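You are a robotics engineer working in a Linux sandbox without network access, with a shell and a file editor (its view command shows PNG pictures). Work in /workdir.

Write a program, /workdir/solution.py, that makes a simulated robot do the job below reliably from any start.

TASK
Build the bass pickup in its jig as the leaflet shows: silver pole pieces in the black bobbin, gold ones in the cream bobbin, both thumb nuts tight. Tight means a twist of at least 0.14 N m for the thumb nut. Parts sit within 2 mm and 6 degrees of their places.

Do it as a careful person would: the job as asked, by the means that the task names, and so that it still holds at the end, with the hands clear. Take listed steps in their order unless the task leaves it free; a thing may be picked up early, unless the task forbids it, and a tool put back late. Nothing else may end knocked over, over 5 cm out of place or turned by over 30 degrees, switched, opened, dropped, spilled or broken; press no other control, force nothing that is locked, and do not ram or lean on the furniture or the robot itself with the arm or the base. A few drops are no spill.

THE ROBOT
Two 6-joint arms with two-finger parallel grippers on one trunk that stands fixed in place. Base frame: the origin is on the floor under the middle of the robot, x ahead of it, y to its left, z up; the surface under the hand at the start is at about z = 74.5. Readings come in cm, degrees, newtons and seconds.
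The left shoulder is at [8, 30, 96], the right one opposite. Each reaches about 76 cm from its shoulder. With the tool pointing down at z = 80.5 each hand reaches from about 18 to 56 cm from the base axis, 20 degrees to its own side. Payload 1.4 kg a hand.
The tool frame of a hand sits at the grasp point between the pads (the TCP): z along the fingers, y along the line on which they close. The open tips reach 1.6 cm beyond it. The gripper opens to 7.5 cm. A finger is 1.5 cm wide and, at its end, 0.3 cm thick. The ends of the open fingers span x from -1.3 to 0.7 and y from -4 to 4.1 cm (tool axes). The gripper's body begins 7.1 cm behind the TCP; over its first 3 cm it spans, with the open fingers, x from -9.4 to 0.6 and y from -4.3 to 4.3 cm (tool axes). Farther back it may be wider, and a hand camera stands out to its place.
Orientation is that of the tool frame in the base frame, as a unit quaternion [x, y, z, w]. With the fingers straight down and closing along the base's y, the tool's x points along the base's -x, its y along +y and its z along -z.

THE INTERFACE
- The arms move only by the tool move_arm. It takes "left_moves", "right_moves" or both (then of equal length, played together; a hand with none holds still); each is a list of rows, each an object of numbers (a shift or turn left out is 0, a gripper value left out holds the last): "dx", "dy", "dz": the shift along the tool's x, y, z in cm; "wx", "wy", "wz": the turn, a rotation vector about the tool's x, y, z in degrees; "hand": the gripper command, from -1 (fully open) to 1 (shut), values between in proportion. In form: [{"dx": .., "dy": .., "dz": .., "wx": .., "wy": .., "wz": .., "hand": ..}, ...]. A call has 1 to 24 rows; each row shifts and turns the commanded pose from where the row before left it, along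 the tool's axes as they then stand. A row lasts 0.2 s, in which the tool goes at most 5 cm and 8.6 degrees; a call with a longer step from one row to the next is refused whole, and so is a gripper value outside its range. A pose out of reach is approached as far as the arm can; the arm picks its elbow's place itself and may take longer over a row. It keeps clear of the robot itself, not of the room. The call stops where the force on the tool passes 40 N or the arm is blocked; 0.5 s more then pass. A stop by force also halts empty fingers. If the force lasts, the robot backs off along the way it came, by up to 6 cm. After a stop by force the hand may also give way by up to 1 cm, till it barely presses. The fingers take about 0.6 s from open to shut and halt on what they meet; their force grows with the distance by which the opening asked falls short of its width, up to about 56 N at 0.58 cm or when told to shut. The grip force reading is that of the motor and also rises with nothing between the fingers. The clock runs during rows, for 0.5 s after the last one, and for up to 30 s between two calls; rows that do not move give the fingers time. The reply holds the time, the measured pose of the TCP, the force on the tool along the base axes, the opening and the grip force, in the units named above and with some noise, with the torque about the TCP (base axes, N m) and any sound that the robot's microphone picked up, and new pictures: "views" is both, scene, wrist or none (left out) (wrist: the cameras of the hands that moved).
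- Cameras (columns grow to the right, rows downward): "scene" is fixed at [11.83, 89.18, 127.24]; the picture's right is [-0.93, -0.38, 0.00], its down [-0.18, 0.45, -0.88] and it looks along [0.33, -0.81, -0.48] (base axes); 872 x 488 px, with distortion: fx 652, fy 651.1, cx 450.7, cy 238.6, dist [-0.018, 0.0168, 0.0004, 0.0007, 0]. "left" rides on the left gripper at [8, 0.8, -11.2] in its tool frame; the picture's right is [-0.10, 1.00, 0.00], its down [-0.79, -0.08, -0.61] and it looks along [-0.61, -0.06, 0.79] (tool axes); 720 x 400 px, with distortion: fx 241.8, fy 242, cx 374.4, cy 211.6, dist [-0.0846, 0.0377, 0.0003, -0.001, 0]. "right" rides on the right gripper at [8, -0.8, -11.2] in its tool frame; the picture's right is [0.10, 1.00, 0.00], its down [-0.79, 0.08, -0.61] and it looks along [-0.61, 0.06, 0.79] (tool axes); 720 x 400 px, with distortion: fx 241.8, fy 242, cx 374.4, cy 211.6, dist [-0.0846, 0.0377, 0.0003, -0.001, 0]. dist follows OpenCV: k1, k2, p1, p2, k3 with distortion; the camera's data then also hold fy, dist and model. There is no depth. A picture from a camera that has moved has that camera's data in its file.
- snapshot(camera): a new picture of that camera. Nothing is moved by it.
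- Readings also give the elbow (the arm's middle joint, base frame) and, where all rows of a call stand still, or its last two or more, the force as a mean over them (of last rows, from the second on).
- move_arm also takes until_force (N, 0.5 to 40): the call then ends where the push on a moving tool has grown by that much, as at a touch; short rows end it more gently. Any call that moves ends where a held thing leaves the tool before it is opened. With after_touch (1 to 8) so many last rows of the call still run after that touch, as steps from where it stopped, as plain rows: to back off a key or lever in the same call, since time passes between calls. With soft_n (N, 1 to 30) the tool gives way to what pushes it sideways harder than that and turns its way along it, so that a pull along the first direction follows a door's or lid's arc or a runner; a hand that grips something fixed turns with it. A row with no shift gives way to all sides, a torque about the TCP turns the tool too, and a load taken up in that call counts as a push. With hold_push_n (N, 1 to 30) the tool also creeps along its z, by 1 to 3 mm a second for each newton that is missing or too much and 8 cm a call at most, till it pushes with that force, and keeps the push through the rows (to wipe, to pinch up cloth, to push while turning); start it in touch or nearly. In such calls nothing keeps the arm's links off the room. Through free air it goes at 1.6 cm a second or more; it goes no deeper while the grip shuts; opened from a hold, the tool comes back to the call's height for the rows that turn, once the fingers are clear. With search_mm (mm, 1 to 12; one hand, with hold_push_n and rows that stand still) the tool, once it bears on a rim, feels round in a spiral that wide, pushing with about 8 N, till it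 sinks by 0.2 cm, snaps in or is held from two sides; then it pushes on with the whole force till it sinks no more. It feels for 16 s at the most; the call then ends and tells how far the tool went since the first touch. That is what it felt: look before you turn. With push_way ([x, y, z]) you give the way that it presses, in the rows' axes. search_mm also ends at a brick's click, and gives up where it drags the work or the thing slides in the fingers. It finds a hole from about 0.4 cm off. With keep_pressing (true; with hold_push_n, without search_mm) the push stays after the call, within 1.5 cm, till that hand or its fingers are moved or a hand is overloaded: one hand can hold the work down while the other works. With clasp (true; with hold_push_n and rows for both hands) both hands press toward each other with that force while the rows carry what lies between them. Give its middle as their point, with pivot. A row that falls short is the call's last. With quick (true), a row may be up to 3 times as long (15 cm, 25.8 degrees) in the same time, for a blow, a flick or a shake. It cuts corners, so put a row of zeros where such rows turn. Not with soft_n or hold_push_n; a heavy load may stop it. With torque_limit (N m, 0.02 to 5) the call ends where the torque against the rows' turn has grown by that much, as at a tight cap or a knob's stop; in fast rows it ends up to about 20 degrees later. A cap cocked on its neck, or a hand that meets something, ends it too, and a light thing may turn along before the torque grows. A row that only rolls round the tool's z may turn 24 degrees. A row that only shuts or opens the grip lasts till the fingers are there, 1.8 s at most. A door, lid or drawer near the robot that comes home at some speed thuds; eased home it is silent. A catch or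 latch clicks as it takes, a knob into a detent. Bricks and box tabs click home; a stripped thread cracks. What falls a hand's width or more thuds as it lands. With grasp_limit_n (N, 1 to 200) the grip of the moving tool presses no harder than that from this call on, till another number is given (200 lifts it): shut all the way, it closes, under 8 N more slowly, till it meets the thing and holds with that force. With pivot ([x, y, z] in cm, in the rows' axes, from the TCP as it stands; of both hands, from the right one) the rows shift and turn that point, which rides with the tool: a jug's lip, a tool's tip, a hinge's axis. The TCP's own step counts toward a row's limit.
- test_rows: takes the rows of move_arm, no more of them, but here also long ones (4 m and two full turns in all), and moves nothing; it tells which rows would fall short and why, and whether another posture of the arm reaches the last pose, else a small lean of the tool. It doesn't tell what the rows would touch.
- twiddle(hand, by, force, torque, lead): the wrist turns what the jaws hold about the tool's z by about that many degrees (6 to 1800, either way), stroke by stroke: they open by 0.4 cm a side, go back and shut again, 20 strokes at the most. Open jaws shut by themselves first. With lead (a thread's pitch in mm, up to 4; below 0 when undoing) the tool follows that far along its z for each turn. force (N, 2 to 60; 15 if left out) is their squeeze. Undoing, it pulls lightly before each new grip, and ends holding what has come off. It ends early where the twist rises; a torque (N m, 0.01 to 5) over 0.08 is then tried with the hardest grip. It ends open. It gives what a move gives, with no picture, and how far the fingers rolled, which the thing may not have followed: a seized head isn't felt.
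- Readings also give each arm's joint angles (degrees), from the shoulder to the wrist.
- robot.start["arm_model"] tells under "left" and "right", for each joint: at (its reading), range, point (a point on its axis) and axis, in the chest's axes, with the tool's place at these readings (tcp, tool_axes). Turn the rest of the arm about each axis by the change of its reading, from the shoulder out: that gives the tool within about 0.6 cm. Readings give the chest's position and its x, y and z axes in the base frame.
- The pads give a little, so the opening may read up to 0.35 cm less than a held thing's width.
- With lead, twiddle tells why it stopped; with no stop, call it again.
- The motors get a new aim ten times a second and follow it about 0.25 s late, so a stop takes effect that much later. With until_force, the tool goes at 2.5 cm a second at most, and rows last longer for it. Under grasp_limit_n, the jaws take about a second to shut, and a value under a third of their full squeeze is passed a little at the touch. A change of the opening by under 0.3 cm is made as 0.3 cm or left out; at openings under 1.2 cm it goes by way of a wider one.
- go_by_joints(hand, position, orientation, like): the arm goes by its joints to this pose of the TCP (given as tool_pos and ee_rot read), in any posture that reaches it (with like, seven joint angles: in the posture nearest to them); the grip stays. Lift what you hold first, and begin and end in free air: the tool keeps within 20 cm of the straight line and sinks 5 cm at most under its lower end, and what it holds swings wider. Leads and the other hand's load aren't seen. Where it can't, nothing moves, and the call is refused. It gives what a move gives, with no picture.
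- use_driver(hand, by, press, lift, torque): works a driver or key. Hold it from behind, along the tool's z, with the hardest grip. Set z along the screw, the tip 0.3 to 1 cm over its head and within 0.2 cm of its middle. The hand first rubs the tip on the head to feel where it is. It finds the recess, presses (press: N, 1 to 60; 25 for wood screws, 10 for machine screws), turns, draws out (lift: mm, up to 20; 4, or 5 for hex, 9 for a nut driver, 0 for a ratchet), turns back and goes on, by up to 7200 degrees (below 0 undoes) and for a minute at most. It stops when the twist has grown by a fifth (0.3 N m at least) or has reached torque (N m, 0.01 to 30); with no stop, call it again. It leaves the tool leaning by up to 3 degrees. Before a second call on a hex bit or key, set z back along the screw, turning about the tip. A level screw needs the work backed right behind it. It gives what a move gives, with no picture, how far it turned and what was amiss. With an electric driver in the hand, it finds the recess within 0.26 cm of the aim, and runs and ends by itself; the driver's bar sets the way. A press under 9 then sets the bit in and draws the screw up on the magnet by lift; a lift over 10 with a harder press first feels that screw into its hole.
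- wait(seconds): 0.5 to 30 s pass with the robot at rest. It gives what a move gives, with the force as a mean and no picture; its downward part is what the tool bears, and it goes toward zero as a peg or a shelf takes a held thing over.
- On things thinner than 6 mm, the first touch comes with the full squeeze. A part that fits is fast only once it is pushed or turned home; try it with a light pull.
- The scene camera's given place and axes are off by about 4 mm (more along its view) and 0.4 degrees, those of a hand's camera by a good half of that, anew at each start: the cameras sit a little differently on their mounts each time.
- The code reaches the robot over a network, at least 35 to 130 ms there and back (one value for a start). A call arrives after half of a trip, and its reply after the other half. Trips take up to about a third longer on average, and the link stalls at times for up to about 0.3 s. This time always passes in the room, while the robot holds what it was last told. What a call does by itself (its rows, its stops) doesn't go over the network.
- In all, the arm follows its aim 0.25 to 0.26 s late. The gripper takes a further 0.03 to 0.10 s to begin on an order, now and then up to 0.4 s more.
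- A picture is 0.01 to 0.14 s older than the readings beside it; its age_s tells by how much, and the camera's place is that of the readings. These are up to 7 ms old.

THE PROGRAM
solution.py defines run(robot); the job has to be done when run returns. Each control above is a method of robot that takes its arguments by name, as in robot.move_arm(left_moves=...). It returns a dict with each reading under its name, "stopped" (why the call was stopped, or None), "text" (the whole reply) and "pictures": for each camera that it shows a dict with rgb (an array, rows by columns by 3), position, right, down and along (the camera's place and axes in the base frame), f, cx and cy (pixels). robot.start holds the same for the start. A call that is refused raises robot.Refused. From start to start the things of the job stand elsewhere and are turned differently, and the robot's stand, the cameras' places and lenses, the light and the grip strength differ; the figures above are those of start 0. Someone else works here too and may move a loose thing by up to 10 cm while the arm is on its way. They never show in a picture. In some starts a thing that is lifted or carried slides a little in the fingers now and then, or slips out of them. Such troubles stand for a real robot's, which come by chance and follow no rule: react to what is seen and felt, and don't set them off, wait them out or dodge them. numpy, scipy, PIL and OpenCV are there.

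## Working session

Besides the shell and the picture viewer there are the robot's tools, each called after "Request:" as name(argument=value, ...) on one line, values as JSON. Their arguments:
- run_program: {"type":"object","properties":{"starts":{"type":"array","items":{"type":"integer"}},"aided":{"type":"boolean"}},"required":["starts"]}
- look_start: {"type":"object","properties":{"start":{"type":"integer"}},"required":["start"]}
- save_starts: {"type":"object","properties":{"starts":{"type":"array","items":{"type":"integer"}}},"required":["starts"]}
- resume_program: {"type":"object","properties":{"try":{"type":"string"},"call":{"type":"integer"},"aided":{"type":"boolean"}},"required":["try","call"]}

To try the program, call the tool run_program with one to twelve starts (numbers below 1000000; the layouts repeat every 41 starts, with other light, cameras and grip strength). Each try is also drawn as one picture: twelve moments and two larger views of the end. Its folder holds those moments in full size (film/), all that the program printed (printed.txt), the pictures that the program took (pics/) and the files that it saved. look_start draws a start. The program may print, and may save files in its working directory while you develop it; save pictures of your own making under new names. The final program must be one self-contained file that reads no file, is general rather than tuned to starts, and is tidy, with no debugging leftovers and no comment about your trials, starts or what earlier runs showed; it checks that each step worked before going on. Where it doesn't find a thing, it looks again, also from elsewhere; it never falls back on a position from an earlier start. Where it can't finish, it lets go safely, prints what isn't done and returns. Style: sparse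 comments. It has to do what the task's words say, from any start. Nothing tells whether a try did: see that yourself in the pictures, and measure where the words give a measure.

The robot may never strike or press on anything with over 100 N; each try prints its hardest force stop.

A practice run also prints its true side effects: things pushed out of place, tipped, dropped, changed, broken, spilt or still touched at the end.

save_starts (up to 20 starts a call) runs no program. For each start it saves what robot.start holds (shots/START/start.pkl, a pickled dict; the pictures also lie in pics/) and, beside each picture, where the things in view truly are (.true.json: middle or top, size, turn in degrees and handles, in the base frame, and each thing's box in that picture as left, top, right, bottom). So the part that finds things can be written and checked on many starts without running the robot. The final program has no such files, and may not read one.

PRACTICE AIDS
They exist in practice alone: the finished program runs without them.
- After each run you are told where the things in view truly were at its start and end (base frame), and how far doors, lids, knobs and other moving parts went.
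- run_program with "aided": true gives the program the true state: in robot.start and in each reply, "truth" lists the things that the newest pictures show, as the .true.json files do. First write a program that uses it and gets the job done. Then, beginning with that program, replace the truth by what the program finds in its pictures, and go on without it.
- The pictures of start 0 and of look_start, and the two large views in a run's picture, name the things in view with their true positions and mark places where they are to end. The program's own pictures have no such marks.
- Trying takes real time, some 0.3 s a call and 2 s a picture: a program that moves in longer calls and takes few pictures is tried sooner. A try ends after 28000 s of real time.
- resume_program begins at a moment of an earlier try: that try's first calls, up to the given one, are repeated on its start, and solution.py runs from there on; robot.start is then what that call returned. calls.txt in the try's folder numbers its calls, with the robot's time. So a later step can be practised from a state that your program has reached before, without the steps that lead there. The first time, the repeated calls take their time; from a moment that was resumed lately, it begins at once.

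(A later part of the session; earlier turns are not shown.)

```bash
cd /workdir; cat src/detect.py src/shapes.py
```

```text
from room import *


def ray_image(view):
    u, v = np.meshgrid(np.arange(-4.5, view.w + 8, 8), np.arange(-4.5, view.h + 8, 8))
    d = np.float32(view.rays(np.stack([u, v], -1))).reshape(*u.shape, 3)
    return cv2.resize(d, None, fx=8, fy=8, interpolation=cv2.INTER_LINEAR)[8:8 + view.h, 8:8 + view.w]


def grown(mask, pixels):
    return cv2.dilate(np.uint8(mask), cv2.getStructuringElement(cv2.MORPH_ELLIPSE, (2 * pixels + 1,) * 2)) > 0


def local_median(view, mask, size):
    """The median colour of the masked pixels round each pixel; the others are set to a checker that leaves it unchanged."""
    small, mask = view.img[1::3, 1::3], mask[1::3, 1::3]
    checker = 255 * (np.indices(mask.shape).sum(0) % 2)
    out = cv2.medianBlur(np.uint8(np.where(mask[..., None], small, checker[..., None])), size)
    out[cv2.blur(np.float32(mask), (size, size)) < 0.06] = np.median(small[mask], 0) if mask.any() else 0
    return cv2.resize(np.float32(out), (view.w, view.h))


def foreground(view, board):
    """How surely each pixel shows a loose thing, and whether that can be told there."""
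    d, eye = ray_image(view), np.float32(view.T[:3, 3])
    table, felt, rack = (eye + d * ((z - eye[2]) / np.minimum(d[..., 2:], -0.05)) for z in (TABLE, 0.0, RACKS[0][1][2]))
    x, y = felt[..., 0], np.abs(felt[..., 1])
    on_board, on_rack = hits_box(eye, table, *BOARD, 2), hits_box(eye, table, *RACKS[0], 2) | hits_box(eye, table, *RACKS[1], 2)
    on_felt = (np.abs(x) < 13.09) & (y < 30.58) & ~on_rack
    label = (x > -13.05) & (x < -11.15) & (y < 7.55)
    holes = (np.hypot(rack[..., 0] + 6, (np.abs(rack[..., 1]) - 11.9) % 4.2 - 2.1) < 0.55) & on_rack
    hand = np.zeros(d.shape[:2], bool)
    for tool_pose, width in view.hands:
        hidden = behind_hand(tool_pose, width, eye, table[1::3, 1::3].reshape(-1, 3)).reshape(table[1::3, 1::3].shape[:2])
        hand |= grown(cv2.resize(np.uint8(hidden), (view.w, view.h), interpolation=cv2.INTER_NEAREST), 3)
    hidden = hand | (d[..., 2] > -0.2) | (np.abs(table[..., :2]) > (42, 50)).any(-1) | (table[..., 0] > 21) & (np.abs(table[..., 1]) < 33)
    for lo, hi in [BEAM] + POSTS:
        hidden |= grown(hits_box(np.float32(move(board, eye)), np.float32(move(board, table)), lo, hi, 1.05), 4)
    wood = is_wood(view.img)
    hue = (view.img[..., 2] + 10) / (view.img[..., 0] + 10)
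    hue /= np.median(hue[wood & ~hidden & ~on_felt]) if (wood & ~hidden & ~on_felt).any() else 0.5
    brass = (hue < 0.62) & ~hidden
    unknown = grown(label | holes | hits_box(eye, table, *JIG, 2) | hits_box(eye, table, *JIG_RIM, 2), 2) | hidden
    unknown |= grown((table[..., 0] > 16.5) & (np.abs(table[..., 1]) < 33) & (hue > 1.2), 2)
    here, odd = np.log(view.img + 10), np.full(d.shape[:2], 99.0, np.float32)
    for mask, plain, slack in ((~on_board, wood, 1.0), (on_felt, is_felt(view.img), 1.0), (on_rack, wood, 1.3),
                               (on_board & ~on_felt & ~on_rack, wood, 2.0)):
        change = here - np.log(local_median(view, mask & plain & ~unknown, 31) + 10)
        light = change.mean(-1)
        measure = np.sqrt((np.maximum(light, 0) / 0.3) ** 2 + (np.minimum(light, 0) / 0.65) ** 2
                          + ((change[..., 0] - change[..., 1]) / 0.16) ** 2 + ((change[..., 2] - change[..., 1]) / 0.2) ** 2) / slack
        odd = np.where(grown(mask, 1), np.minimum(odd, measure), odd)
    loose = np.maximum(odd ** 4 / (1 + odd ** 4), brass & unknown)
    return cv2.morphologyEx(loose, cv2.MORPH_OPEN, np.ones((3, 3))), ~unknown | brass


def silhouette(shape, T, view):
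    mask = np.zeros((view.h, view.w), np.uint8)
    for solid in shape.solids:
        uv = view.project(move(T, solid.points))
        if (uv > -2000).all():
            cv2.fillConvexPoly(mask, cv2.convexHull(np.int32(np.round(uv * 8))), 1, shift=3)
    return mask > 0


def resting(shape, rest, x):
    """Poses at x, y, heading and tilt (two angles), each let down until it touches; a tilt that nothing props is taken back."""
    shares = np.array([1.0, 0.8, 0.5, 0.0] if x[:, 3:].any() else [0.0])
    tilts = (shares[:, None, None] * np.c_[x[:, 3:], 0 * x[:, 0]]).reshape(-1, 3)
    x = np.tile(x, (len(shares), 1))
    T = np.tile(np.eye(4), (len(x), 1, 1))
    T[:, :3, :3] = (Rotation.from_rotvec(x[:, 2:3] * [0, 0, 1], True) * Rotation.from_rotvec(tilts, True)).as_matrix() @ rest
    T[:, :2, 3] = x[:, :2]
    points = np.r_[shape.points, shape.skin[:, :3]]
    P = placed(np.float32(T), np.float32(points[(points @ rest.T)[:, 2] < 0.1][::2]))
    inner = P[..., :2] + 0.15 * unit(x[:, None, :2] - P[..., :2]) * (np.abs(tilts).max(1) < 10)[:, None, None]
    T[:, 2, 3] = (support(inner[..., 0], inner[..., 1]) - P[..., 2]).max(1)
    T = T.reshape(len(shares), -1, 4, 4)
    return T[np.argmax(np.diff(T[..., 2, 3], axis=0, append=99) > 0, 0), np.arange(T.shape[1])]


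class Evidence:
    """What the views show of loose things that are not yet accounted for."""

    def __init__(self, views, board):
        self.views, self.maps = views, []
        for view in views:
            loose, known = foreground(view, board)
            near = np.minimum((25 * ray_image(view)[..., 2] / view.T[2, 3]) ** 2, 1)
            near[[0, -1]], near[:, [0, -1]] = 0, 0
            self.maps.append(np.float32(np.dstack([loose * known * near, known * near])))

    def explain(self, shape, T):
        for view, loose in zip(self.views, self.maps):
            loose[grown(silhouette(shape, T, view), 2)] = 0

    def at(self, k, P):
        view = self.views[k]
        return view.sample(self.maps[k], view.pixels(np.float32(P - view.T[:3, 3]) @ np.float32(view.T[:3, :3])))

    def peaks(self, height, radius, count):
        """Places where a thing of this size may lie."""
        cell = max(0.2, radius / 4)
        x, y = np.meshgrid(np.arange(-36, 21, cell), np.arange(-48, 48, cell))
        P = np.dstack([x, y, support(x, y) + height])
        sums = sum(self.at(k, P) for k in range(len(self.views)))
        layer = sums[..., 0] / (sums[..., 1] + 0.3) * (P[..., 2] < height + 1)
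        size = radius / cell
        blob = np.dot(np.dstack([cv2.GaussianBlur(layer, (0, 0), k * size, borderType=cv2.BORDER_CONSTANT) for k in (0.6, 2)]), np.float32([1, -0.8]))
        top = (blob == cv2.dilate(blob, np.ones((int(3 * size) | 1,) * 2))) & (blob > 0.04) & (x < 17.5) & (np.hypot(x - 1, y - 52) > 13)
        return P[top][np.argsort(-blob[top])[:count], :2]

    def best_views(self, centre, count):
        around = centre + lattice([-1, 0, 1], [-1, 0, 1], [0])
        worth = np.array([(self.at(k, around)[:, 1].mean() + 0.02) * unit(view.T[:3, 3] - centre)[2] * in_sight(view, around).mean()
                          for k, view in enumerate(self.views)])
        return [k for k in np.argsort(-worth)[:count] if worth[k] > 0]

    def cover(self, shape, T, chosen, grow=0.0):
        """For poses T, the loose and the judged area inside the silhouettes."""
        scale = 1 + 2 * grow / shape.size
        P, N, sums = placed(T, shape.skin[:, :3] * scale), (shape.skin[:, 3:] * scale.prod() / scale) @ np.swapaxes(T[:, :3, :3], 1, 2), 0
        for k in chosen:
            eye = self.views[k].T[:3, 3]
            facing = (N * unit(eye - P)).sum(-1)
            if P[..., 2].min() < 0:
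                facing *= ~hits_box(eye, P, *BOARD, 0.995)
            sums = sums + self.at(k, P) * np.maximum(facing, 0)[..., None]
        if shape is POLE and not grow and T[0, 2, 2] > 0.9:
            # The side of a silver pole mirrors what it stands on, so it counts only if it shows.
            side = shape.skin[:, 5] == 0
            sums[:, side] *= ((sums[:, side] @ [1, -0.6]).sum(1) > 0)[:, None, None]
        return sums.sum(1)

    def search(self, shape, rest, tilt, seed, known, rng):
        """The best pose near seed, first by silhouettes and then by edges, and how good it is."""
        chosen = self.best_views(np.r_[seed, 0.5], 7)
        if not chosen:
            return 0.0, None
        spread = np.array([0.3 * shape.radius, 0.3 * shape.radius, 25, tilt, tilt])
        x = np.r_[seed, 0, 0, 0] + rng.normal(size=(400, 5)) * spread * [1, 1, 15, 1, 1]
        for _ in range(9):
            T = resting(shape, rest, x)
            sums = self.cover(shape, T, chosen)
            loose, judged = sums.T
            score = loose - 0.45 * judged
            best = np.argsort(-score)[:8]
            spread = spread * 0.7
            x = np.r_[x[best], x[np.repeat(best, 10)] + rng.normal(size=(80, 5)) * spread]
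        if score[best[0]] < 0.1:
            return 0.0, None
        views, x = [self.views[k] for k in chosen[:6]], x[0]
        fits = [T[best[0]]]
        if shape is not POLE:
            spread, x = np.array([0.1 * shape.radius, 0.1 * shape.radius, 6, 0.7 * tilt, 0.7 * tilt]), x[None]
            for count in (800, 300, 150, 80):
                x = np.r_[x, x[rng.integers(len(x), size=count)] + rng.normal(size=(count, 5)) * spread]
                T = resting(shape, rest, x)
                x, spread = x[np.argsort(-edge_scores(shape, T, views, known))[:6]], spread / 2
            fits.append(resting(shape, rest, x)[0])
        spread = np.diag([0.5 + tilt / 8, 0.5 + tilt / 8, 6, 0.25, 0.25, 0.05]) ** 2
        T, _, share = max((fit_part(shape, T, spread, views, 0.3, known) for T in fits), key=lambda fit: fit[2])
        inside, snug, wide = (self.cover(shape, T[None], chosen, grow)[0] for grow in (0.0, 0.1, 0.6))
        full, around = inside[0] / (inside[1] + 0.1), (wide - snug)[0] / (abs(wide - snug)[1] + 1)
        return share + 0.3 * (full - np.clip(around, 0, 1)), T

    def find(self, shape, count, known, misses=()):
        """The likeliest places of so many parts of this shape; a place where the fingers found nothing counts less."""
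        rng = np.random.default_rng(0)
        candidates = [self.search(shape, rest, tilt, seed, known, rng) for rest, height, radius, tilt in RESTS[shape.name]
                      for seed in self.peaks(height, radius, 2 * count + 3)]
        candidates = [(quality - 0.1 * sum(np.linalg.norm(T[:3, 3] - p) < 0.6 for p in misses), T) for quality, T in candidates if quality > 0.3]
        found = []
        for quality, T in sorted(candidates, key=lambda c: -c[0]):
            clash = any(overlap(shape, T, *other) for other in known + [(shape, at) for at in found])
            DEBUG.append((shape, quality, T, clash, len(found) < count))  # dev
            if quality > 0.45 and len(found) < count and not clash:
                found.append(T)
                self.explain(shape, T)
        return found


DEBUG = []  # dev
UPRIGHT, LYING, NUT_LYING, UPTURNED = (rot([0, angle, 0]) for angle in (0, 90, 79.5, 180))
# How each part may rest: its turn, the height and size of its trace, and how far it may tilt.
RESTS = {"cover": [(UPRIGHT, 1.2, 3.0, 6)], "bobbin": [(UPRIGHT, 0.9, 2.2, 18), (LYING, 1.2, 2.0, 5)],
         "nut": [(NUT_LYING, 1.1, 0.9, 12), (UPRIGHT, 2.3, 0.9, 0), (UPTURNED, 0.9, 0.9, 0)],
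         "pole": [(UPRIGHT, 2.15, 0.45, 0), (LYING, 0.5, 0.55, 10)]}


def overlap(shape, T, other, at):
    P = move(inv(at) @ T, 0.8 * shape.skin[:, :3])
    return np.min([s.distance(P) for s in other.solids]) < -0.1


def in_sight(view, P):
    uv = view.project(P)
    seen = (uv > 2).all(1) & (uv < [view.w - 3, view.h - 3]).all(1)
    for tool_pose, width in view.hands:
        seen &= ~behind_hand(tool_pose, width, view.T[:3, 3], P)
    return seen


def paleness(shape, T, views):
    """Above 0 for a silver pole or a cream bobbin, by its median colour against the wood's. Slanting views glare, so they come last."""
    normals = unit(shape.skin[:, 3:])
    P, N = move(T, shape.skin[:, :3] * (0.8 + 0.2 * np.abs(normals))), normals @ T[:3, :3].T
    telling, seen = np.abs(normals[:, 2]) > 0 if shape is BOBBIN else N[:, 2] > 0.5, []
    for view in views:
        facing = (N * unit(view.T[:3, 3] - P)).sum(1)
        on = telling & (facing > 0.15) & in_sight(view, P)
        if on.any():
            seen.append(((facing[on] ** 2).sum() / np.linalg.norm(view.T[:3, 3] - T[:3, 3]), view, P[on]))
    seen = [(view.sample(view.img, view.project(P)) + 5) / (np.median(view.img[is_wood(view.img)], 0) + 5)
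            for worth, view, P in sorted(seen, key=lambda s: -s[0])[:3] if worth > 0.4 * max(s[0] for s in seen)]
    if not seen:
        return 0.0
    c = np.median(np.concatenate(seen), 0)
    return math.log(c[2] / c[0] / 0.9 if shape is POLE else c[1] / (0.45 + 0.3 * abs(T[2, 2])))
from arm import *
from scipy.spatial import ConvexHull


class Prism:
    """An upright prism with a rounded rectangle for its section."""

    def __init__(self, hx, hy, r, z0, z1, bevel=0.0, step=0.3):
        self.core, self.r, self.z0, self.z1, self.bevel = np.array([hx - r, hy - r]), r, z0, z1, bevel
        P, N, n = [], [], max(2, round(r * 1.57 / min(step, 0.45 * r)))
        corners = self.core * [(1, 1), (-1, 1), (-1, -1), (1, -1), (1, 1)]
        for k in range(4):
            for a in np.pi / 2 * (k + (np.arange(n) + 0.5) / n):
                N.append((math.cos(a), math.sin(a)))
                P.append(corners[k])
            m = round(np.linalg.norm(corners[k + 1] - corners[k]) / step)
            for t in (np.arange(m) + 0.5) / max(m, 1):
                N.append((-math.sin(np.pi / 2 * k), math.cos(np.pi / 2 * k)))
                P.append(corners[k] + t * (corners[k + 1] - corners[k]))
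        self.normal = np.c_[N, np.zeros(len(N))]
        self.rim = np.c_[P, np.zeros(len(N))] + r * self.normal
        self.points = np.concatenate([self.rim + [0, 0, z0], self.rim + [0, 0, z1]])

    def across(self, P):
        d = np.abs(P[..., :2]) - self.core
        return np.linalg.norm(np.maximum(d, 0), axis=-1) + np.minimum(d.max(-1), 0) - self.r

    def distance(self, P):
        a, b = self.across(P), np.maximum(self.z0 - P[..., 2], P[..., 2] - self.z1)
        return np.hypot(np.maximum(a, 0), np.maximum(b, 0)) + np.minimum(np.maximum(a, b), 0)

    def outline(self, eye, creases=False):
        """The silhouette, and with creases the rim between the side and the end that faces the eye."""
        facing = ((eye - self.rim) * self.normal).sum(1) > 0
        along = self.normal[:, [1, 0, 2]] * [-1, 1, 0]
        out = []
        for z, s in ((self.z0, -1), (self.z1, 1)):
            rim, slant = self.rim + [0, 0, z], unit(self.normal + [0, 0, s])
            grazing = unit(np.cross(along, eye - rim))
            grazing *= np.sign((grazing * slant).sum(1))[:, None]
            core = rim - self.bevel * (self.normal + [0, 0, s])
            on = facing != ((eye[2] - z) * s > 0)
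            out.append(np.stack([core + self.bevel * grazing, along, slant], 1)[on])
            if creases and unit(eye - [0, 0, z])[2] * s > 0.25:
                out.append(np.stack([core + self.bevel * self.normal, along, self.normal], 1)[facing & ~on])
        if self.z1 - self.z0 > 0.5:
            for corner in np.unique(self.core * [(1, 1), (-1, 1), (-1, -1), (1, -1)], axis=0):
                d = eye[:2] - corner
                for s in (1, -1):
                    a = math.atan2(d[1], d[0]) + s * math.acos(self.r / max(np.linalg.norm(d), self.r))
                    n = np.array([math.cos(a), math.sin(a)])
                    if (n * corner >= 0).all():
                        p = corner + self.r * n
                        out.append(segment((*p, self.z0), (*p, self.z1), (*n, 0), 0.2))
        return np.concatenate(out)

    def skin(self, step):
        """Points of the surface, each with its outward normal times its share of the area."""
        half, height = self.core + self.r, self.z1 - self.z0
        n = np.maximum(np.round(2 * half / step), 3)
        cap = lattice(*((np.arange(k) + 0.5) / k * 2 * h - h for k, h in zip(n, half)))
        cap = cap[self.across(cap) < 0]
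        area = (4 * half.prod() - (4 - np.pi) * self.r ** 2) / len(cap)
        rows = [(*p, z, 0, 0, s * area) for p in cap for z, s in ((self.z0, -1), (self.z1, 1))]
        gap = np.linalg.norm(np.roll(self.rim, 1, 0) - np.roll(self.rim, -1, 0), axis=1) / 2
        along, levels = np.cumsum(gap), max(1, round(height / step))
        count = max(8, round(along[-1] / step))
        for level in range(levels):
            for k in np.searchsorted(along, (np.arange(count) + 0.25 + level % 2 / 2) / count * along[-1]):
                rows.append((*self.rim[k, :2], self.z0 + (level + 0.5) / levels * height, *self.normal[k] * along[-1] * height / count / levels))
        return np.array(rows)

    def hides(self, eye, P):
        d = unit(eye - P)
        dz = np.where(np.abs(d[:, 2]) < 1e-6, 1e-6, d[:, 2])
        t = np.sort(np.clip((np.array([self.z0 + 0.01, self.z1 - 0.01]) - P[:, 2:]) / dz[:, None], 0, 2 * (self.core.max() + self.r) + 1), 1)
        steps = t[:, :1] + (t[:, 1:] - t[:, :1]) * np.linspace(0, 1, 8)
        return (t[:, 1] > t[:, 0]) & (self.across(P[:, None] + steps[..., None] * d[:, None]).min(1) < -0.02)


class Shape:
    def __init__(self, name, solids, holes=(), creases=False, details=None):
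        self.name, self.solids, self.details = name, solids, details or solids
        self.holes = [(circle(c, r, 12, -1), np.sign(side)) for c, r, side in holes]
        self.creases = creases
        self.points = np.concatenate([s.points for s in solids])
        self.size = np.ptp(self.points, axis=0)
        self.radius = np.linalg.norm(self.points, axis=1).max()
        skin = np.concatenate([s.skin(0.3 + 0.08 * self.radius) for s in solids])
        self.skin = skin[np.min([s.distance(skin[:, :3] + 0.05 * unit(skin[:, 3:])) for s in solids], 0) > 0]

    def distance(self, P):
        return np.min([s.distance(P) for s in self.solids], 0)

    def edges(self, eye):
        """The edges that an eye at this place sees."""
        E = [s.outline(eye, self.creases and k == 0) for k, s in enumerate(self.details)]
        E += [h for h, side in self.holes if unit(eye - h[0, 0])[2] * side > 0.25]
        E = np.concatenate(E)
        if len(self.details) > 1:
            E = E[~np.any([s.hides(eye, E[:, 0]) for s in self.details], 0)]
        return E


HOLE_ROW, ROW, STUD = (-2.85, -0.95, 0.95, 2.85), 1.19, 6.05
POLE = Shape("pole", [Prism(0.46, 0.46, 0.46, -1.1, 1.1, 0.14)], creases=True)
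NUT = Shape("nut", [Prism(1.06, 1.06, 1.06, 0.51, 1.5, 0.04), Prism(0.48, 0.48, 0.48, -1.24, 0.51), Prism(0.72, 0.72, 0.72, -1.49, -1.24)],
            [((0, 0, -1.49), 0.2, -1)], creases=True)
BOBBIN = Shape("bobbin", [Prism(1.1, 4.41, 0.6, -0.65, 0.65)], [((0, y, 0.64 * s), 0.48, s) for y in HOLE_ROW for s in (1, -1)],
               details=[Prism(1.1, 4.41, 0.6, 0.47, 0.64), Prism(1.1, 4.41, 0.6, -0.64, -0.47), Prism(1.02, 4.33, 0.7, -0.47, 0.47)])
COVER = Shape("cover", [Prism(2.7, 4.88, 0.2, -1.0, 1.08, 0.05), Prism(0.9, 6.9, 0.22, -1.0, -0.74)],
              [((x, y, 1.08), 0.51, 1) for y in HOLE_ROW for x in (ROW, -ROW)] + [((0, y, -0.74), 0.26, 1) for y in (STUD, -STUD)])
STUD_POST = Shape("stud", [Prism(0.2, 0.2, 0.2, -0.65, 0.65, 0.08)])
RAILS_AT = Shape("rails", [Prism(2.5, 4.6, 0.05, -0.1, 0.38)]), frame(None, (0, 0, PLATE))


def hull_planes(points):
    return np.unique(ConvexHull(points).equations.round(4), axis=0)


FINGER_SOLID = np.array([(x, y, z) for x, t, z in ((0.65, 0.3, 1.6), (-0.6, 0.3, 1.6), (-1.9, 0.4, 0), (0.7, 1.7, -4.2), (0.7, 2.7, -6.5),
                                                    (-3.9, 0.6, -2.3), (-9.4, 1.5, -5.5), (-9.4, 2.7, -7)) for y in (0, t)])
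FINGER_PLANES = hull_planes(np.r_[FINGER, FINGER[3:] + [0, 0.25, 0], [(0.8, 2.8, -6.5), (0.8, 0.3, -6.5), (-9, 0.3, -6.5)]])
BODY_PLANES = hull_planes([(x, y, z) for x in (-9.4, 0.8) for y in (-6.6, 6.6) for z in (-6.0, -10.0)])


def behind(planes, eye, P, grow=0.0):
    """Whether the convex solid lies between the eye and each point."""
    a, b = planes[:, :3] @ eye + planes[:, 3] - grow, P @ planes[:, :3].T + planes[:, 3] - grow
    t = a / np.where(np.abs(a - b) < 1e-9, 1e-9, a - b)
    near, far = np.where(a > b, t, 0).max(1), np.where(a < b, t, 1).min(1)
    return (np.maximum(near, 0) < np.minimum(far, 1)) & ~((a > 0) & (b > 0)).any(1)


def behind_hand(tool_pose, width, eye, P, grow=0.08):
    back = inv(tool_pose)
    eye, P = move(back, eye), move(back, P)
    hidden = behind(BODY_PLANES, eye, P)
    for s in (1, -1):
        hidden |= behind(FINGER_PLANES, eye * [1, s, 1] - [0, width / 2, 0], P * [1, s, 1] - [0, width / 2, 0], grow)
    return hidden


def visible_edges(shape, T, view, others=()):
    eye = view.T[:3, 3]
    E = shape.edges(move(inv(T), eye))
    W = np.stack([move(T, E[:, 0]), E[:, 1] @ T[:3, :3].T, E[:, 2] @ T[:3, :3].T], 1)
    uv, n, ok = in_picture(view, W)
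    for tool_pose, width in view.hands:
        ok &= ~behind_hand(tool_pose, width, eye, W[:, 0])
    for lo, hi in RACKS + [BOARD, JIG]:
        ok &= ~hits_box(eye, W[:, 0] + [0, 0, 0.1], lo, hi)
    for other, at in others:
        back = inv(at)
        for solid in other.solids:
            ok &= ~solid.hides(move(back, eye), move(back, W[:, 0]))
    return E[ok, 0], uv[ok], n[ok]


def edge_scores(shape, poses, views, others=()):
    """How well each pose lies on edges in the views; the first pose decides which edges are in sight."""
    total = np.zeros(len(poses))
    for view in views:
        P, _, n = visible_edges(shape, poses[0], view, others)
        if len(P):
            every = slice(None, None, 1 + len(P) // 120)
            uv, n = view.project(np.float32(placed(poses, P[every]))), 1.3 * n[every]
            step = np.linalg.norm(view.sample(view.img, uv + n) - view.sample(view.img, uv - n), axis=-1)
            total += (step / (step + 15)).mean(1) * len(P)
    return total


def fit_part(shape, T, spread, views, reach, others=()):
    """Moves a part's pose onto its edges in the views. Gives the pose, its covariance and the share of edges found.

    The spread is over turns and shifts along the outer axes; reach is how far off the pose may be, in cm.
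    """
    prior, x, share = np.linalg.inv(spread), np.zeros(6), 0.0
    H = prior
    for r in [r for r in (1.0, 0.65, 0.42, 0.28, 0.18) if r < 1.25 * reach] + [0.12, 0.1]:
        found, total = [], 0
        for view in views:
            P, uv, n = visible_edges(shape, shifted(T, x), view, others)
            if len(P):
                pixels = max(1.5, r * view.f[0] / np.linalg.norm(T[:3, 3] - view.T[:3, 3]))
                off, contrast = seek(view, uv, n, pixels, least=5.0)
                on = contrast > 0
                found.append((view, P[on], (uv + off[:, None] * n)[on], n[on], contrast[on] / (contrast[on] + 10), pixels))
                total += len(P)
        if sum(len(f[1]) for f in found) < 6:
            return shifted(T, x), spread, 0.0

        def misses(x):
            at = shifted(T, x)
            return np.concatenate([((view.project(move(at, P)) - q) * n).sum(1) for view, P, q, n, _, _ in found])

        trust = np.concatenate([f[4] for f in found])
        pixels = np.concatenate([np.full(len(f[1]), f[5]) for f in found])
        for scale in (0.6, 0.35, 0.25):
            e = misses(x)
            J = np.stack([misses(x + d) - e for d in 0.002 * np.eye(6)], 1) / 0.002
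            w = trust / (1 + (e / (scale * pixels)) ** 2) / np.maximum(1.0, pixels / 2)
            H = J.T @ (J * w[:, None]) + prior
            x = x - np.linalg.solve(H, J.T @ (w * e) + prior @ x)
        share = (trust * np.exp(-(misses(x) / 0.7) ** 2)).sum() / total
    return shifted(T, x), np.linalg.inv(H), share
```

```bash
cd /workdir; cat src/kin.py src/cam.py src/edges.py src/board.py; cat lg; cat tmp/ed.py
```

```text
import math

import cv2
import numpy as np
from scipy.spatial.transform import Rotation

note = print  # dev
SIDE = {"left": 1.0, "right": -1.0}
UPPER, FORE, FORE_BEND = 26.4, math.hypot(24.5, 6.0), math.degrees(math.atan2(6.0, 24.5))
DOWN = np.diag([-1.0, 1.0, -1.0])
JOINT_LOW, JOINT_HIGH = np.array([-100, -80, 0, -86, -80, -115]), np.array([100, 114, 168, 86, 80, 115])
JOINT_AXES, LONGEST = (2, 1, 1, 1, 0, 2), 50.9


def rot(v):
    return cv2.Rodrigues(np.radians(np.asarray(v, float)))[0]


def rotvec(R):
    return np.degrees(Rotation.from_matrix(R).as_rotvec())


def frame(R=None, p=(0, 0, 0)):
    T = np.eye(4)
    if R is not None:
        T[:3, :3] = R
    T[:3, 3] = p
    return T


def inv(T):
    return frame(T[:3, :3].T, -T[:3, :3].T @ T[:3, 3])


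def tool(yaw=0.0, lean=0.0, side=0.0):
    """Tool axes: fingers down, leaned forward about y, sideways about x, then turned about the vertical."""
    return rot([0, 0, yaw]) @ rot([side, 0, 0]) @ rot([0, -lean, 0]) @ DOWN


def joints(hand, T):
    """Joint angles (yaw, shoulder, elbow, pitch, wag, roll) and the stretch of the arm."""
    R, p = T[..., :3, :3], T[..., :3, 3]
    z = R[..., 2]
    w = p - 4.4 * R[..., 0] - 16.63 * z - [6.0, 30.0 * SIDE[hand], 96.0]
    a = np.arctan2(w[..., 1], w[..., 0])
    out = np.stack([np.cos(a), np.sin(a), 0 * a], -1)
    lat = np.stack([-np.sin(a), np.cos(a), 0 * a], -1)
    pitch = np.arctan2((z * out).sum(-1), -z[..., 2])
    wag = np.arcsin(np.clip((z * lat).sum(-1), -1, 1))
    r = np.hypot(w[..., 0], w[..., 1]) - 2.0 - 7.4 * np.sin(pitch)
    h = w[..., 2] + 7.4 * np.cos(pitch)
    d = np.hypot(r, h)
    dc = np.clip(d, 2.0, LONGEST + 0.2)
    bend = np.degrees(np.arccos((dc ** 2 - UPPER ** 2 - FORE ** 2) / (2 * UPPER * FORE)))
    shoulder = np.degrees(np.arctan2(r, h) - np.arccos((dc ** 2 + UPPER ** 2 - FORE ** 2) / (2 * UPPER * dc)))
    elbow = bend + FORE_BEND
    wrist = 180.0 - shoulder - elbow - np.degrees(pitch)
    fwd = out * np.cos(pitch)[..., None] + np.sin(pitch)[..., None] * [0, 0, 1.0]
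    roll = np.arctan2(-(R[..., 1] * fwd).sum(-1), -(R[..., 0] * fwd).sum(-1))
    return np.stack([np.degrees(a), shoulder, elbow, wrist, np.degrees(wag), np.degrees(roll)], -1), d


def hinge(axis, angle, at):
    """Poses that stand at a place and are turned by angles about one axis."""
    T, i, j = np.zeros(np.shape(angle) + (4, 4)), (axis + 1) % 3, (axis + 2) % 3
    T[..., axis, axis] = T[..., 3, 3] = 1
    T[..., i, i] = T[..., j, j] = np.cos(np.radians(angle))
    T[..., j, i] = np.sin(np.radians(angle))
    T[..., i, j], T[..., :3, 3] = -T[..., j, i], at
    return T


def forward(hand, q, links=False):
    """The tool's pose at joint angles q."""
    angles, T, chain = np.subtract(q, [0, 0, 90, 90, 0, 0]), np.eye(4), []
    for k, at in enumerate([(6.0, 30.0 * SIDE[hand], 96.0), (2, 0, 0), (0, 0, 26.4), (24.5, 0, 6), (0, 0, -7.4), (0, 0, 0)]):
        T = T @ hinge(JOINT_AXES[k], angles[..., k], at)
        chain.append(T)
    T = T @ frame(DOWN, (-4.4, 0, -16.63))
    return (T, chain) if links else T
import cv2
from kin import *


class View:
    """A picture with its lens; T is the camera's pose in the frame that the caller works in."""

    def __init__(self, pic):
        self.rgb = pic["rgb"]
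        self.img = cv2.GaussianBlur(self.rgb.astype(np.float32), (0, 0), 0.6)
        self.h, self.w = self.rgb.shape[:2]
        self.f = np.array([pic["f"], pic.get("fy", pic["f"])])
        self.c = np.array([pic["cx"], pic["cy"]])
        self.dist = np.array(pic.get("dist", np.zeros(5)), float)
        R = np.array([pic["right"], pic["down"], pic["along"]], float).T
        self.given = frame(Rotation.from_matrix(R).as_matrix(), pic["position"])
        self.T = self.given.copy()

    def pixels(self, Q):
        z = np.maximum(Q[..., 2], 0.3)
        x, y = np.clip(Q[..., 0] / z, -2.2, 2.2), np.clip(Q[..., 1] / z, -2.2, 2.2)
        k1, k2, p1, p2, k3 = self.dist
        r2 = x * x + y * y
        g = 1 + r2 * (k1 + r2 * (k2 + r2 * k3))
        u = x * g + 2 * p1 * x * y + p2 * (r2 + 2 * x * x)
        v = y * g + p1 * (r2 + 2 * y * y) + 2 * p2 * x * y
        return np.where((Q[..., 2] > 0.3)[..., None], np.stack([u, v], -1) * self.f + self.c, -1e4)

    def project(self, P, T=None):
        T = self.T if T is None else T
        return self.pixels((np.asarray(P, float) - T[:3, 3]) @ T[:3, :3])

    def rays(self, uv):
        K = np.array([[self.f[0], 0, self.c[0]], [0, self.f[1], self.c[1]], [0, 0, 1]])
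        stop = (cv2.TERM_CRITERIA_COUNT, 30, 0)
        n = cv2.undistortPointsIter(np.asarray(uv, float).reshape(-1, 1, 2), K, self.dist, None, None, stop)[:, 0]
        d = np.c_[n, np.ones(len(n))] @ self.T[:3, :3].T
        return d / np.linalg.norm(d, axis=1, keepdims=True)

    def on_plane(self, uv, z):
        d = self.rays(uv)
        return self.T[:3, 3] + d * ((z - self.T[2, 3]) / d[:, 2])[:, None]

    def sample(self, img, uv):
        uv = np.asarray(uv, np.float32)
        m = uv.reshape(-1, uv.shape[-2], 2) if uv.ndim > 2 else uv[None]
        out = cv2.remap(img, m[..., 0], m[..., 1], cv2.INTER_LINEAR, borderMode=cv2.BORDER_REPLICATE)
        return out.reshape(uv.shape[:-1] + img.shape[2:])
from cam import *


def unit(v):
    v = np.asarray(v, float)
    return v / np.maximum(np.linalg.norm(v, axis=-1, keepdims=True), 1e-9)


def lattice(*axes):
    return np.stack(np.meshgrid(*axes, indexing="ij"), -1).reshape(-1, len(axes))


def move(T, P):
    return np.asarray(P, float) @ T[:3, :3].T + T[:3, 3]


def placed(T, P):
    """The points P at each of the poses T."""
    return P @ np.swapaxes(T[..., :3, :3], -1, -2) + T[..., None, :3, 3]


def segment(a, b, out, step=0.4, margin=0.15):
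    """Edge samples as rows of (point, tangent, outward direction)."""
    a, b = np.asarray(a, float), np.asarray(b, float)
    length = np.linalg.norm(b - a)
    n = max(2, int(length / step))
    m = min(margin / length, 0.3)
    P = a + np.linspace(m, 1 - m, n)[:, None] * (b - a)
    return np.stack([P, np.tile((b - a) / length, (n, 1)), np.tile(out, (n, 1))], 1)


def rectangle(x0, x1, y0, y1, z, sign=1.0, step=0.4):
    return np.concatenate([segment((x0, y0, z), (x0, y1, z), (-sign, 0, 0), step), segment((x1, y0, z), (x1, y1, z), (sign, 0, 0), step),
                           segment((x0, y0, z), (x1, y0, z), (0, -sign, 0), step), segment((x0, y1, z), (x1, y1, z), (0, sign, 0), step)])


def circle(centre, r, n=20, sign=1.0):
    a = np.linspace(0, 2 * np.pi, n, endpoint=False)
    d = np.stack([np.cos(a), np.sin(a), 0 * a], 1)
    return np.stack([centre + r * d, d[:, [1, 0, 2]] * [-1, 1, 0], sign * d], 1)


def box_outline(eye, lo, hi, r=0.0, step=0.4):
    """The silhouette of a box whose edges are rounded by r."""
    ends = np.array([np.add(lo, r), np.subtract(hi, r)])
    out = []
    for k in range(3):
        i, j = (k + 1) % 3, (k + 2) % 3
        for si in (0, 1):
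            for sj in (0, 1):
                if ((eye[i] - ends[si, i]) * (2 * si - 1) > 0) == ((eye[j] - ends[sj, j]) * (2 * sj - 1) > 0):
                    continue
                a, b, o = ends[0].copy(), ends[1].copy(), np.zeros(3)
                a[i] = b[i] = ends[si, i]
                a[j] = b[j] = ends[sj, j]
                o[i], o[j] = 2 * si - 1, 2 * sj - 1
                n = unit(np.cross(b - a, a - eye))
                n *= np.sign(n @ o)
                out.append(segment(a + r * n, b + r * n, n, step))
    return np.concatenate(out)


def hits_box(eye, P, lo, hi, upto=1.0):
    d = P - eye
    d = np.where(np.abs(d) < 1e-9, 1e-9, d)
    a, b = (np.asarray(lo) - eye) / d, (np.asarray(hi) - eye) / d
    near, far = np.minimum(a, b).max(-1), np.maximum(a, b).min(-1)
    return (near < far) & (far > 0) & (near < upto)


def greenness(c):
    return (c[..., 1] - c[..., 0]) / (c[..., 1] + c[..., 0] + 12.0)


def is_felt(c):
    return (greenness(c) > 0.07) & (c[..., 1] > 0.88 * c[..., 2])


def is_wood(c):
    return (greenness(c) < 0.02) & (c[..., 0] > 1.2 * c[..., 2]) & (c[..., 0] > 45)


def felt_border(inner, outer):
    return is_felt(outer) & is_wood(inner)


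def in_picture(view, E):
    uv = view.project(E[:, 0])
    t = view.project(E[:, 0] + 0.05 * E[:, 1]) - uv
    n = unit(t[:, ::-1] * [1, -1])
    n *= np.sign(((view.project(E[:, 0] + 0.05 * E[:, 2]) - uv) * n).sum(1))[:, None]
    ok = (uv > 4).all(1) & (uv < [view.w - 5, view.h - 5]).all(1) & (np.linalg.norm(t, axis=1) > 0.03)
    return uv, n, ok


def seek(view, uv, n, reach, gate=None, least=8.0):
    """Offsets along n to the strongest nearby edges, and their contrast."""
    s = np.arange(-reach - 2.5, reach + 2.51, 0.5)
    at = uv[:, None] + s[None, :, None] * n[:, None]
    side = 0.8 * n[:, None, ::-1] * [1, -1]
    prof = (view.sample(view.img, at) + view.sample(view.img, at + side) + view.sample(view.img, at - side)) / 3
    g = np.linalg.norm(prof[:, 6:-2] - prof[:, 2:-6], axis=2)
    mid = g[:, 1:-1]
    score = mid * (mid >= g[:, :-2]) * (mid > g[:, 2:]) * (mid > least)
    if gate is not None:
        score = score * gate(prof[:, :-10], prof[:, 10:])
    k = np.argmax(np.sqrt(score) / (1 + (s[5:-5] / (0.7 * reach)) ** 2), 1)
    i = np.arange(len(k))
    a, b, c = g[i, k], g[i, k + 1], g[i, k + 2]
    return s[5:-5][k] + 0.25 * np.clip((a - c) / np.minimum(a - 2 * b + c, -1e-6), -1, 1), score[i, k]


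def hole_border(inner, outer):
    return is_wood(outer) & (inner[..., 0] < 0.7 * outer[..., 0])
from edges import *

# The work frame lies on the felt in the middle of the board, with x toward the leaflet.
FELT_HEIGHT, TABLE, PLATE = 75.4, -0.9, 2.3
BOARD = ((-13.5, -31.0, TABLE), (13.5, 31.0, 0.0))
RACKS = [((-7.5, 11.5, 0.0), (-4.5, 28.5, 0.8)), ((-7.5, -29.1, 0.0), (-4.5, -11.5, 0.8))]
JIG, JIG_RIM = ((-4.41, -8.52, 0.0), (4.41, 8.52, 2.05)), ((-4.02, -8.03, 1.6), (4.02, 8.03, PLATE))
FELT, LABEL = ((-13.09, -30.6, -0.2), (13.09, 30.6, 0.0)), rectangle(-13.02, -11.19, -7.5, 7.5, 0.0)
RACK_HOLES = np.concatenate([circle((-6.0, s * (14 + 4.2 * k), 0.8), 0.516, 10) for s in (1, -1) for k in range(4)])


def board_edges(view, reach):
    """Points of the board's model, and the places and normals of their edges in the picture."""
    eye = view.T[:3, 3]
    E = np.concatenate([box_outline(eye, *FELT, 0.0, 0.6) * [[1], [1], [-1]], LABEL, box_outline(eye, *RACKS[0]), box_outline(eye, *RACKS[1]),
                        box_outline(eye, *JIG, 0.28, 0.25), box_outline(eye, *JIG_RIM, 0.0, 0.25)])
    beyond = E[:, 0] + 0.15 * E[:, 2]
    E = E[~np.any([hits_box(eye, beyond, lo, hi, 5) for lo, hi in RACKS + [JIG, JIG_RIM]], 0)]
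    found = []
    for edges, gate in [(E, felt_border)] + [(RACK_HOLES, hole_border)] * (reach < 5):
        uv, n, ok = in_picture(view, edges)
        if ok.any():
            off, contrast = seek(view, uv[ok], n[ok], reach, gate)
            found.append(np.c_[edges[ok, 0], uv[ok] + off[:, None] * n[ok], n[ok]][contrast > 0])
    found = np.concatenate(found) if found else np.zeros((0, 7))
    return found[:, :3], found[:, 3:5], found[:, 5:]


def shifted(T, x):
    return frame(rot(x[:3]) @ T[:3, :3], T[:3, 3] + x[3:6])


def fit_camera(view, spread, reach, measure=board_edges):
    """Moves the view onto the measured edges. Gives the change (turn, shift, zoom), its covariance and the edges that agree."""
    start, zoom, prior = view.T, view.f, np.linalg.inv(spread)
    x, H, agree = np.zeros(7), prior, 0

    def place(x):
        view.T, view.f = shifted(start, x), zoom * (1 + x[6] / 100)

    reaches = [r for r in (45, 32, 22, 15, 10, 7, 4.5) if r < 1.4 * reach] + [3, 2]
    for r in reaches:
        P, q, n = measure(view, r)
        if len(P) < 8:
            continue

        def misses(x):
            place(x)
            return ((view.project(P) - q) * n).sum(1)

        for scale in (0.5, 0.3, 0.2, 0.2):
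            e = misses(x)
            J = np.stack([misses(x + d) - e for d in 0.01 * np.eye(7)], 1) / 0.01
            w = 1 / (1 + (e / (scale * r)) ** 2) / max(1.0, r / 2)
            H = J.T @ (J * w[:, None]) + prior
            x = x - np.linalg.solve(H, J.T @ (w * e) + prior @ x)
        agree = int((np.abs(misses(x)) < 0.6).sum())
    return x, np.linalg.inv(H), agree


def find_board(view):
    """The work frame in the base frame, from the green felt in a picture; None if it is not there."""
    gx, gy = np.meshgrid(np.arange(-5.0, 115.0, 0.5), np.arange(-95.0, 95.0, 0.5))
    uv = view.project(np.stack([gx, gy, 0 * gx + FELT_HEIGHT], -1), view.given)
    c = view.sample(view.img, uv)
    seen = (uv > 0).all(-1) & (uv < [view.w, view.h]).all(-1)
    felt, wood = np.float32(is_felt(c) & seen), np.float32(is_wood(c) & seen)
    kx, ky = np.meshgrid(np.arange(-37.0, 37.1, 0.5), np.arange(-37.0, 37.1, 0.5))
    best = (0.0,)

    def share(mask, region):
        return cv2.filter2D(mask, -1, np.float32(region / region.sum()), borderType=cv2.BORDER_CONSTANT)

    for yaw in range(-90, 90, 3):
        a = math.radians(yaw)
        d = np.maximum(np.abs(kx * math.cos(a) + ky * math.sin(a)) - 13.1, np.abs(ky * math.cos(a) - kx * math.sin(a)) - 30.6)
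        score = share(felt, d < 0) * share(wood, (d > 0) & (d < 3)) ** 2 * (np.hypot(gx, gy) < 85)
        k = np.argmax(score)
        best = max(best, (score.flat[k], yaw, gx.flat[k], gy.flat[k]))
    if best[0] < 0.08:
        return None
    fits, zoom = [], view.f
    for yaw in (best[1], best[1] + 180):
        view.T, view.f = inv(frame(rot([0, 0, yaw]), (*best[2:], FELT_HEIGHT))) @ view.given, zoom
        agree = fit_camera(view, np.diag([1, 1, 3, 3, 3, 1, 0.3]) ** 2, 30)[2]
        fits.append((agree, view.T, view.f))
    agree, view.T, view.f = max(fits, key=lambda fit: fit[0])
    B = view.given @ inv(view.T)
    return frame(rot([0, 0, rotvec(B[:3, :3])[2]]), (*B[:2, 3], FELT_HEIGHT)) if agree > 120 else None
#!/bin/bash
# lg run[_startN] [pattern] [width]
for d in $(ls -d /workdir/runs/$1 /workdir/runs/$1_start* 2>/dev/null); do echo "== ${d##*/}"
if [ -n "$2" ]; then grep -v "    aim" $d/log.txt | grep -E "$2" | cut -c1-${3:-200}; else grep -v "    aim" $d/log.txt | cut -c1-200; fi; done

def sub(f,a,b,n=1):
    f='/workdir/src/'+f; s=open(f).read(); assert a in s,(f,a); open(f,'w').write(s.replace(a,b,n))
def between(f,a,b,new):
    f='/workdir/src/'+f; s=open(f).read(); i=s.index(a); j=s.index(b,i) if b else len(s); open(f,'w').write(s[:i]+new+s[j:])
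```

```bash
cd /workdir; cp -r src old/src_1620; cat tmp/far3.py tmp/far2.py tmp/sv.py tmp/det.py; cat src/dbg.py; python -c "import pyflakes" 
```

```text
from far2 import *
import time
for i in map(int,sys.argv[1:]):
    j=ideal(i)
    for p in j.parts:
        if p.pose is None or p.shape is BOBBIN and abs(p.pose[2,2])<.5: continue
        j.map_room(p); g=GRASPS[p.shape.name]
        for n in range(9):
            c=j.hardness(g,p.pose)[0]
            if c<4.5: break
            t=time.time(); print(i,p.shape.name,p.pose[:3,3].round(1),'hard %.1f'%c,end=' ')
            if p.shape.name in ROUGH_GRASPS:
                c,arm,T,k=j.hardness(ROUGH_GRASPS[p.shape.name],p.pose); print('rough %.1f'%c,arm.hand,joints(arm.hand,j.board@T)[0].round(),'%.1fs'%(time.time()-t)); break
            gain,arm,path,end,_=j.plan_push(p)
            if arm is None: print('none'); break
            q,s=joints(arm.hand,j.board@path[0]); print('gain %.1f'%gain,arm.hand,'->',end[:3,3].round(1),'yaw',rotvec(p.pose[:3,:3])[2].round(),rotvec(end[:3,:3])[2].round(),'lean %.0f roll %.0f stretch %.1f'%(np.degrees(np.arccos(-path[0][2,2])),q[5],s),'g',-path[0][2,:3],'tip %.2f'%move(path[0],TIP_POINTS)[:,2].min(),'hard %.1f'%j.hardness(g,end)[0],'%.1fs'%(time.time()-t),flush=True)
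            if gain<0 and c<14: break
            p.pose=end
import sys; sys.path.insert(0,'/workdir/src'); sys.path.insert(0,'/workdir/tmp')
from xp import *
import bench,json,glob
Arm.sync=lambda s:None
Arm.look=lambda s,p=None:None
import rig
class Fake:
    def __init__(s,i): s.start=pickle.load(open(f'/workdir/shots/{i}/start.pkl','rb'))
def items(i): return list({(t['name'],tuple(t['centre'])):t for f in glob.glob(f'/workdir/shots/{i}/pics/*.true.json') for t in json.load(open(f))['things']}.values())
def ideal(i):
    it=items(i)
    b=[t for t in it if t['name'] in('pickup baseplate','pickup kit board')]
    B=true_board([dict(b[0],name='pickup kit board')]) if b else find_board(View(Fake(i).start['pictures']['scene'])); rig.find_board=lambda v:B; j=Job(Fake(i))
    for t in it:
        if t['name'] not in SH: continue
        sh=SH[t['name']]; c=move(inv(B),t['centre']); yaw=t['yaw']-rotvec(B[:3,:3])[2]
        if sh in (BOBBIN,COVER):
            T=frame(rot([0,0,yaw+90]),c)
            if t['tilt']>80: T=T@frame(rot([0,90,0]))
            elif t['tilt']>2:
                Ts=[frame(rot([0,0,a])@rot([t['tilt'],0,0])@rot([0,0,-a])@T[:3,:3],c) for a in range(0,360,3)]
                def pen(T): P=move(T,np.r_[sh.points,sh.skin[:,:3]]); return np.maximum(support(P[:,0],P[:,1])-P[:,2],0).max()
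                T=min(Ts,key=pen)
        else: T=frame(rot([0,0,yaw])@rot([0,t['tilt'],0]),c)
        p=next((p for p in j.parts if p.shape is sh and p.pose is None),None)
        if p: p.pose=T; p.sharp=True
    return j
GOAL={'bobbin':(.8,.4,3.9),'cover':(0,0,4.1),'nut':(0,STUD,4.5),'pole':(ROW,2.85,3.9)}
if __name__=='__main__':
  for i in range(41):
    j=ideal(i); n=sum(p.pose is not None for p in j.parts)
    if n<13: print(i,'known',n)
    for p in j.parts:
        if p.pose is None: continue
        b=move(j.board,p.pose[:3,3]); v=min((b[:2]-(6,s*30) for s in (1,-1)),key=np.linalg.norm); r=np.linalg.norm(v)
        j.map_room(p); g=GRASPS[p.shape.name]
        c=min((reach_costs(a,j.room,g,p.pose)[0]+g.costs).min() for a in j.arms.values())
        if c>5:
            ax=(j.board@p.pose)[:2,1]; a=np.degrees(np.arccos(abs(unit(ax)@unit(v))))
            print(i,'jig %.0f'%j.board[0,3],p.shape.name,p.pose[:3,3].round(1),'base',b[:2].round(1),'r %.1f'%r,'axis-radial %.0f'%a,'tilt %.0f'%np.degrees(np.arccos(p.pose[2,2])),'cost %.1f'%c,flush=True)
import sys; sys.path.insert(0,'/workdir/src')
from xp import *
# sv.py run centre half cols calls...
run=sys.argv[1]; c=eval(sys.argv[2]); half=float(sys.argv[3]); cols=int(sys.argv[4])
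mont([overlay(loadv('/workdir/runs/%s/v%04d.view'%(run,int(k)))[0],[],c,half,1320//cols if cols>2 else 500,raw=True) for k in sys.argv[5:]],cols,labels=sys.argv[5:])
import sys; sys.path.insert(0,'/workdir/src')
from xp import *
import detect
tl=lambda T:np.degrees(np.arccos(min(T[2,2],1)))
for f in sys.argv[1:]:
    V=loadv(f'/workdir/runs/{f}/survey.pkl'); TR=truth_of(V); t=time.time(); ev=Evidence(V,V[0].board); known=[]; DEBUG.clear()
    for shape,n in ((COVER,1),(BOBBIN,2),(NUT,2),(POLE,8)):
        known+=[(shape,T) for T in ev.find(shape,n,known)]
    out=''
    for shape,c,tilt in TR:
        m=[(q,T,cl,room) for sh,q,T,cl,room in DEBUG if sh is shape and np.linalg.norm(T[:3,3]-c)<.5]
        k=[T for sh,T in known if sh is shape and np.linalg.norm(T[:3,3]-c)<.5]
        if not k: out+='\n  MISS %s %s %s %s\n'%(shape.name,c,tilt,[round(float(x[0]),2) for x in m])
        else:
            e=k[0][:3,3]-c; out+='%s %.2f e%.0f,%.0f%s%s | '%(shape.name[0],m[0][0],np.linalg.norm(e[:2])*100,e[2]*100,' TILT%d/%d'%(tl(k[0]),tilt) if min(abs(tl(k[0])-tilt),abs(180-tl(k[0])-tilt) if shape is not NUT else 99)>5 else '',' c%.2f'%ev.colour(shape,k[0]) if shape in(POLE,BOBBIN) else '')
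    fp=[(sh.name,round(float(q),2),T[:3,3].round(1).tolist()) for sh,q,T,cl,room in DEBUG if q>.4 and not cl and not any(s is sh and np.linalg.norm(T[:3,3]-c)<.5 for s,c,_ in TR)]
    print(f,len(V),'views %.0fs'%(time.time()-t),out,'\n  FP',fp,flush=True)
from shapes import *
from mont import *
np.set_printoptions(precision=2,suppress=True,linewidth=220)
def overlay(view,items,centre,half=3.0,size=240,others=(),g=.7,raw=False):
    """zoomed crop round a world point with the model edges drawn"""
    c=view.project(np.array(centre,float)); r=half*view.f[0]/np.linalg.norm(np.array(centre)-view.T[:3,3]); k=size/(2*r)
    M=np.array([[k,0,size/2-k*c[0]],[0,k,size/2-k*c[1]]])
    im=cv2.warpAffine(view.rgb[...,::-1],M,(size,size),flags=cv2.INTER_CUBIC); im=(255*(im/255.)**g).astype(np.uint8)
    if not raw:
      for shape,T in items:
        for a in visible_edges(shape,T,view,others)[1]:
            p=M@np.r_[a,1]
            if abs(p).max()<2000: cv2.circle(im,tuple(np.int32(p*8)),8,(255,0,255),-1,cv2.LINE_AA,3)
    return im
def ang(T):
    return np.r_[T[:3,3],rotvec(T[:3,:3])]
SH={'wound bobbin':BOBBIN,'pole piece':POLE,'thumb nut':NUT,'bass pickup cover':COVER}
def true_board(items):
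    b=[t for t in items if t['name']=='pickup kit board'][0]
    return frame(rot([0,0,b['yaw']+90]),(*b['centre'][:2],75.4))
def truth_of(V):
    seen={}; B=true_board([t for v in V for t in v.truth])
    for v in V:
        for t in v.truth:
            if t['name'] in SH:
                c=np.array(t['centre']); k=[k for k in seen if k[0]==t['name'] and np.linalg.norm(np.array(k[1])-c)<.8]
                seen[k[0] if k else (t['name'],tuple(c))]=t
    return [(SH[t['name']],move(inv(B),t['centre']),t['tilt']) for t in seen.values()]Traceback (most recent call last):
  File "<string>", line 1, in <module>
    import pyflakes
ModuleNotFoundError: No module named 'pyflakes'
```

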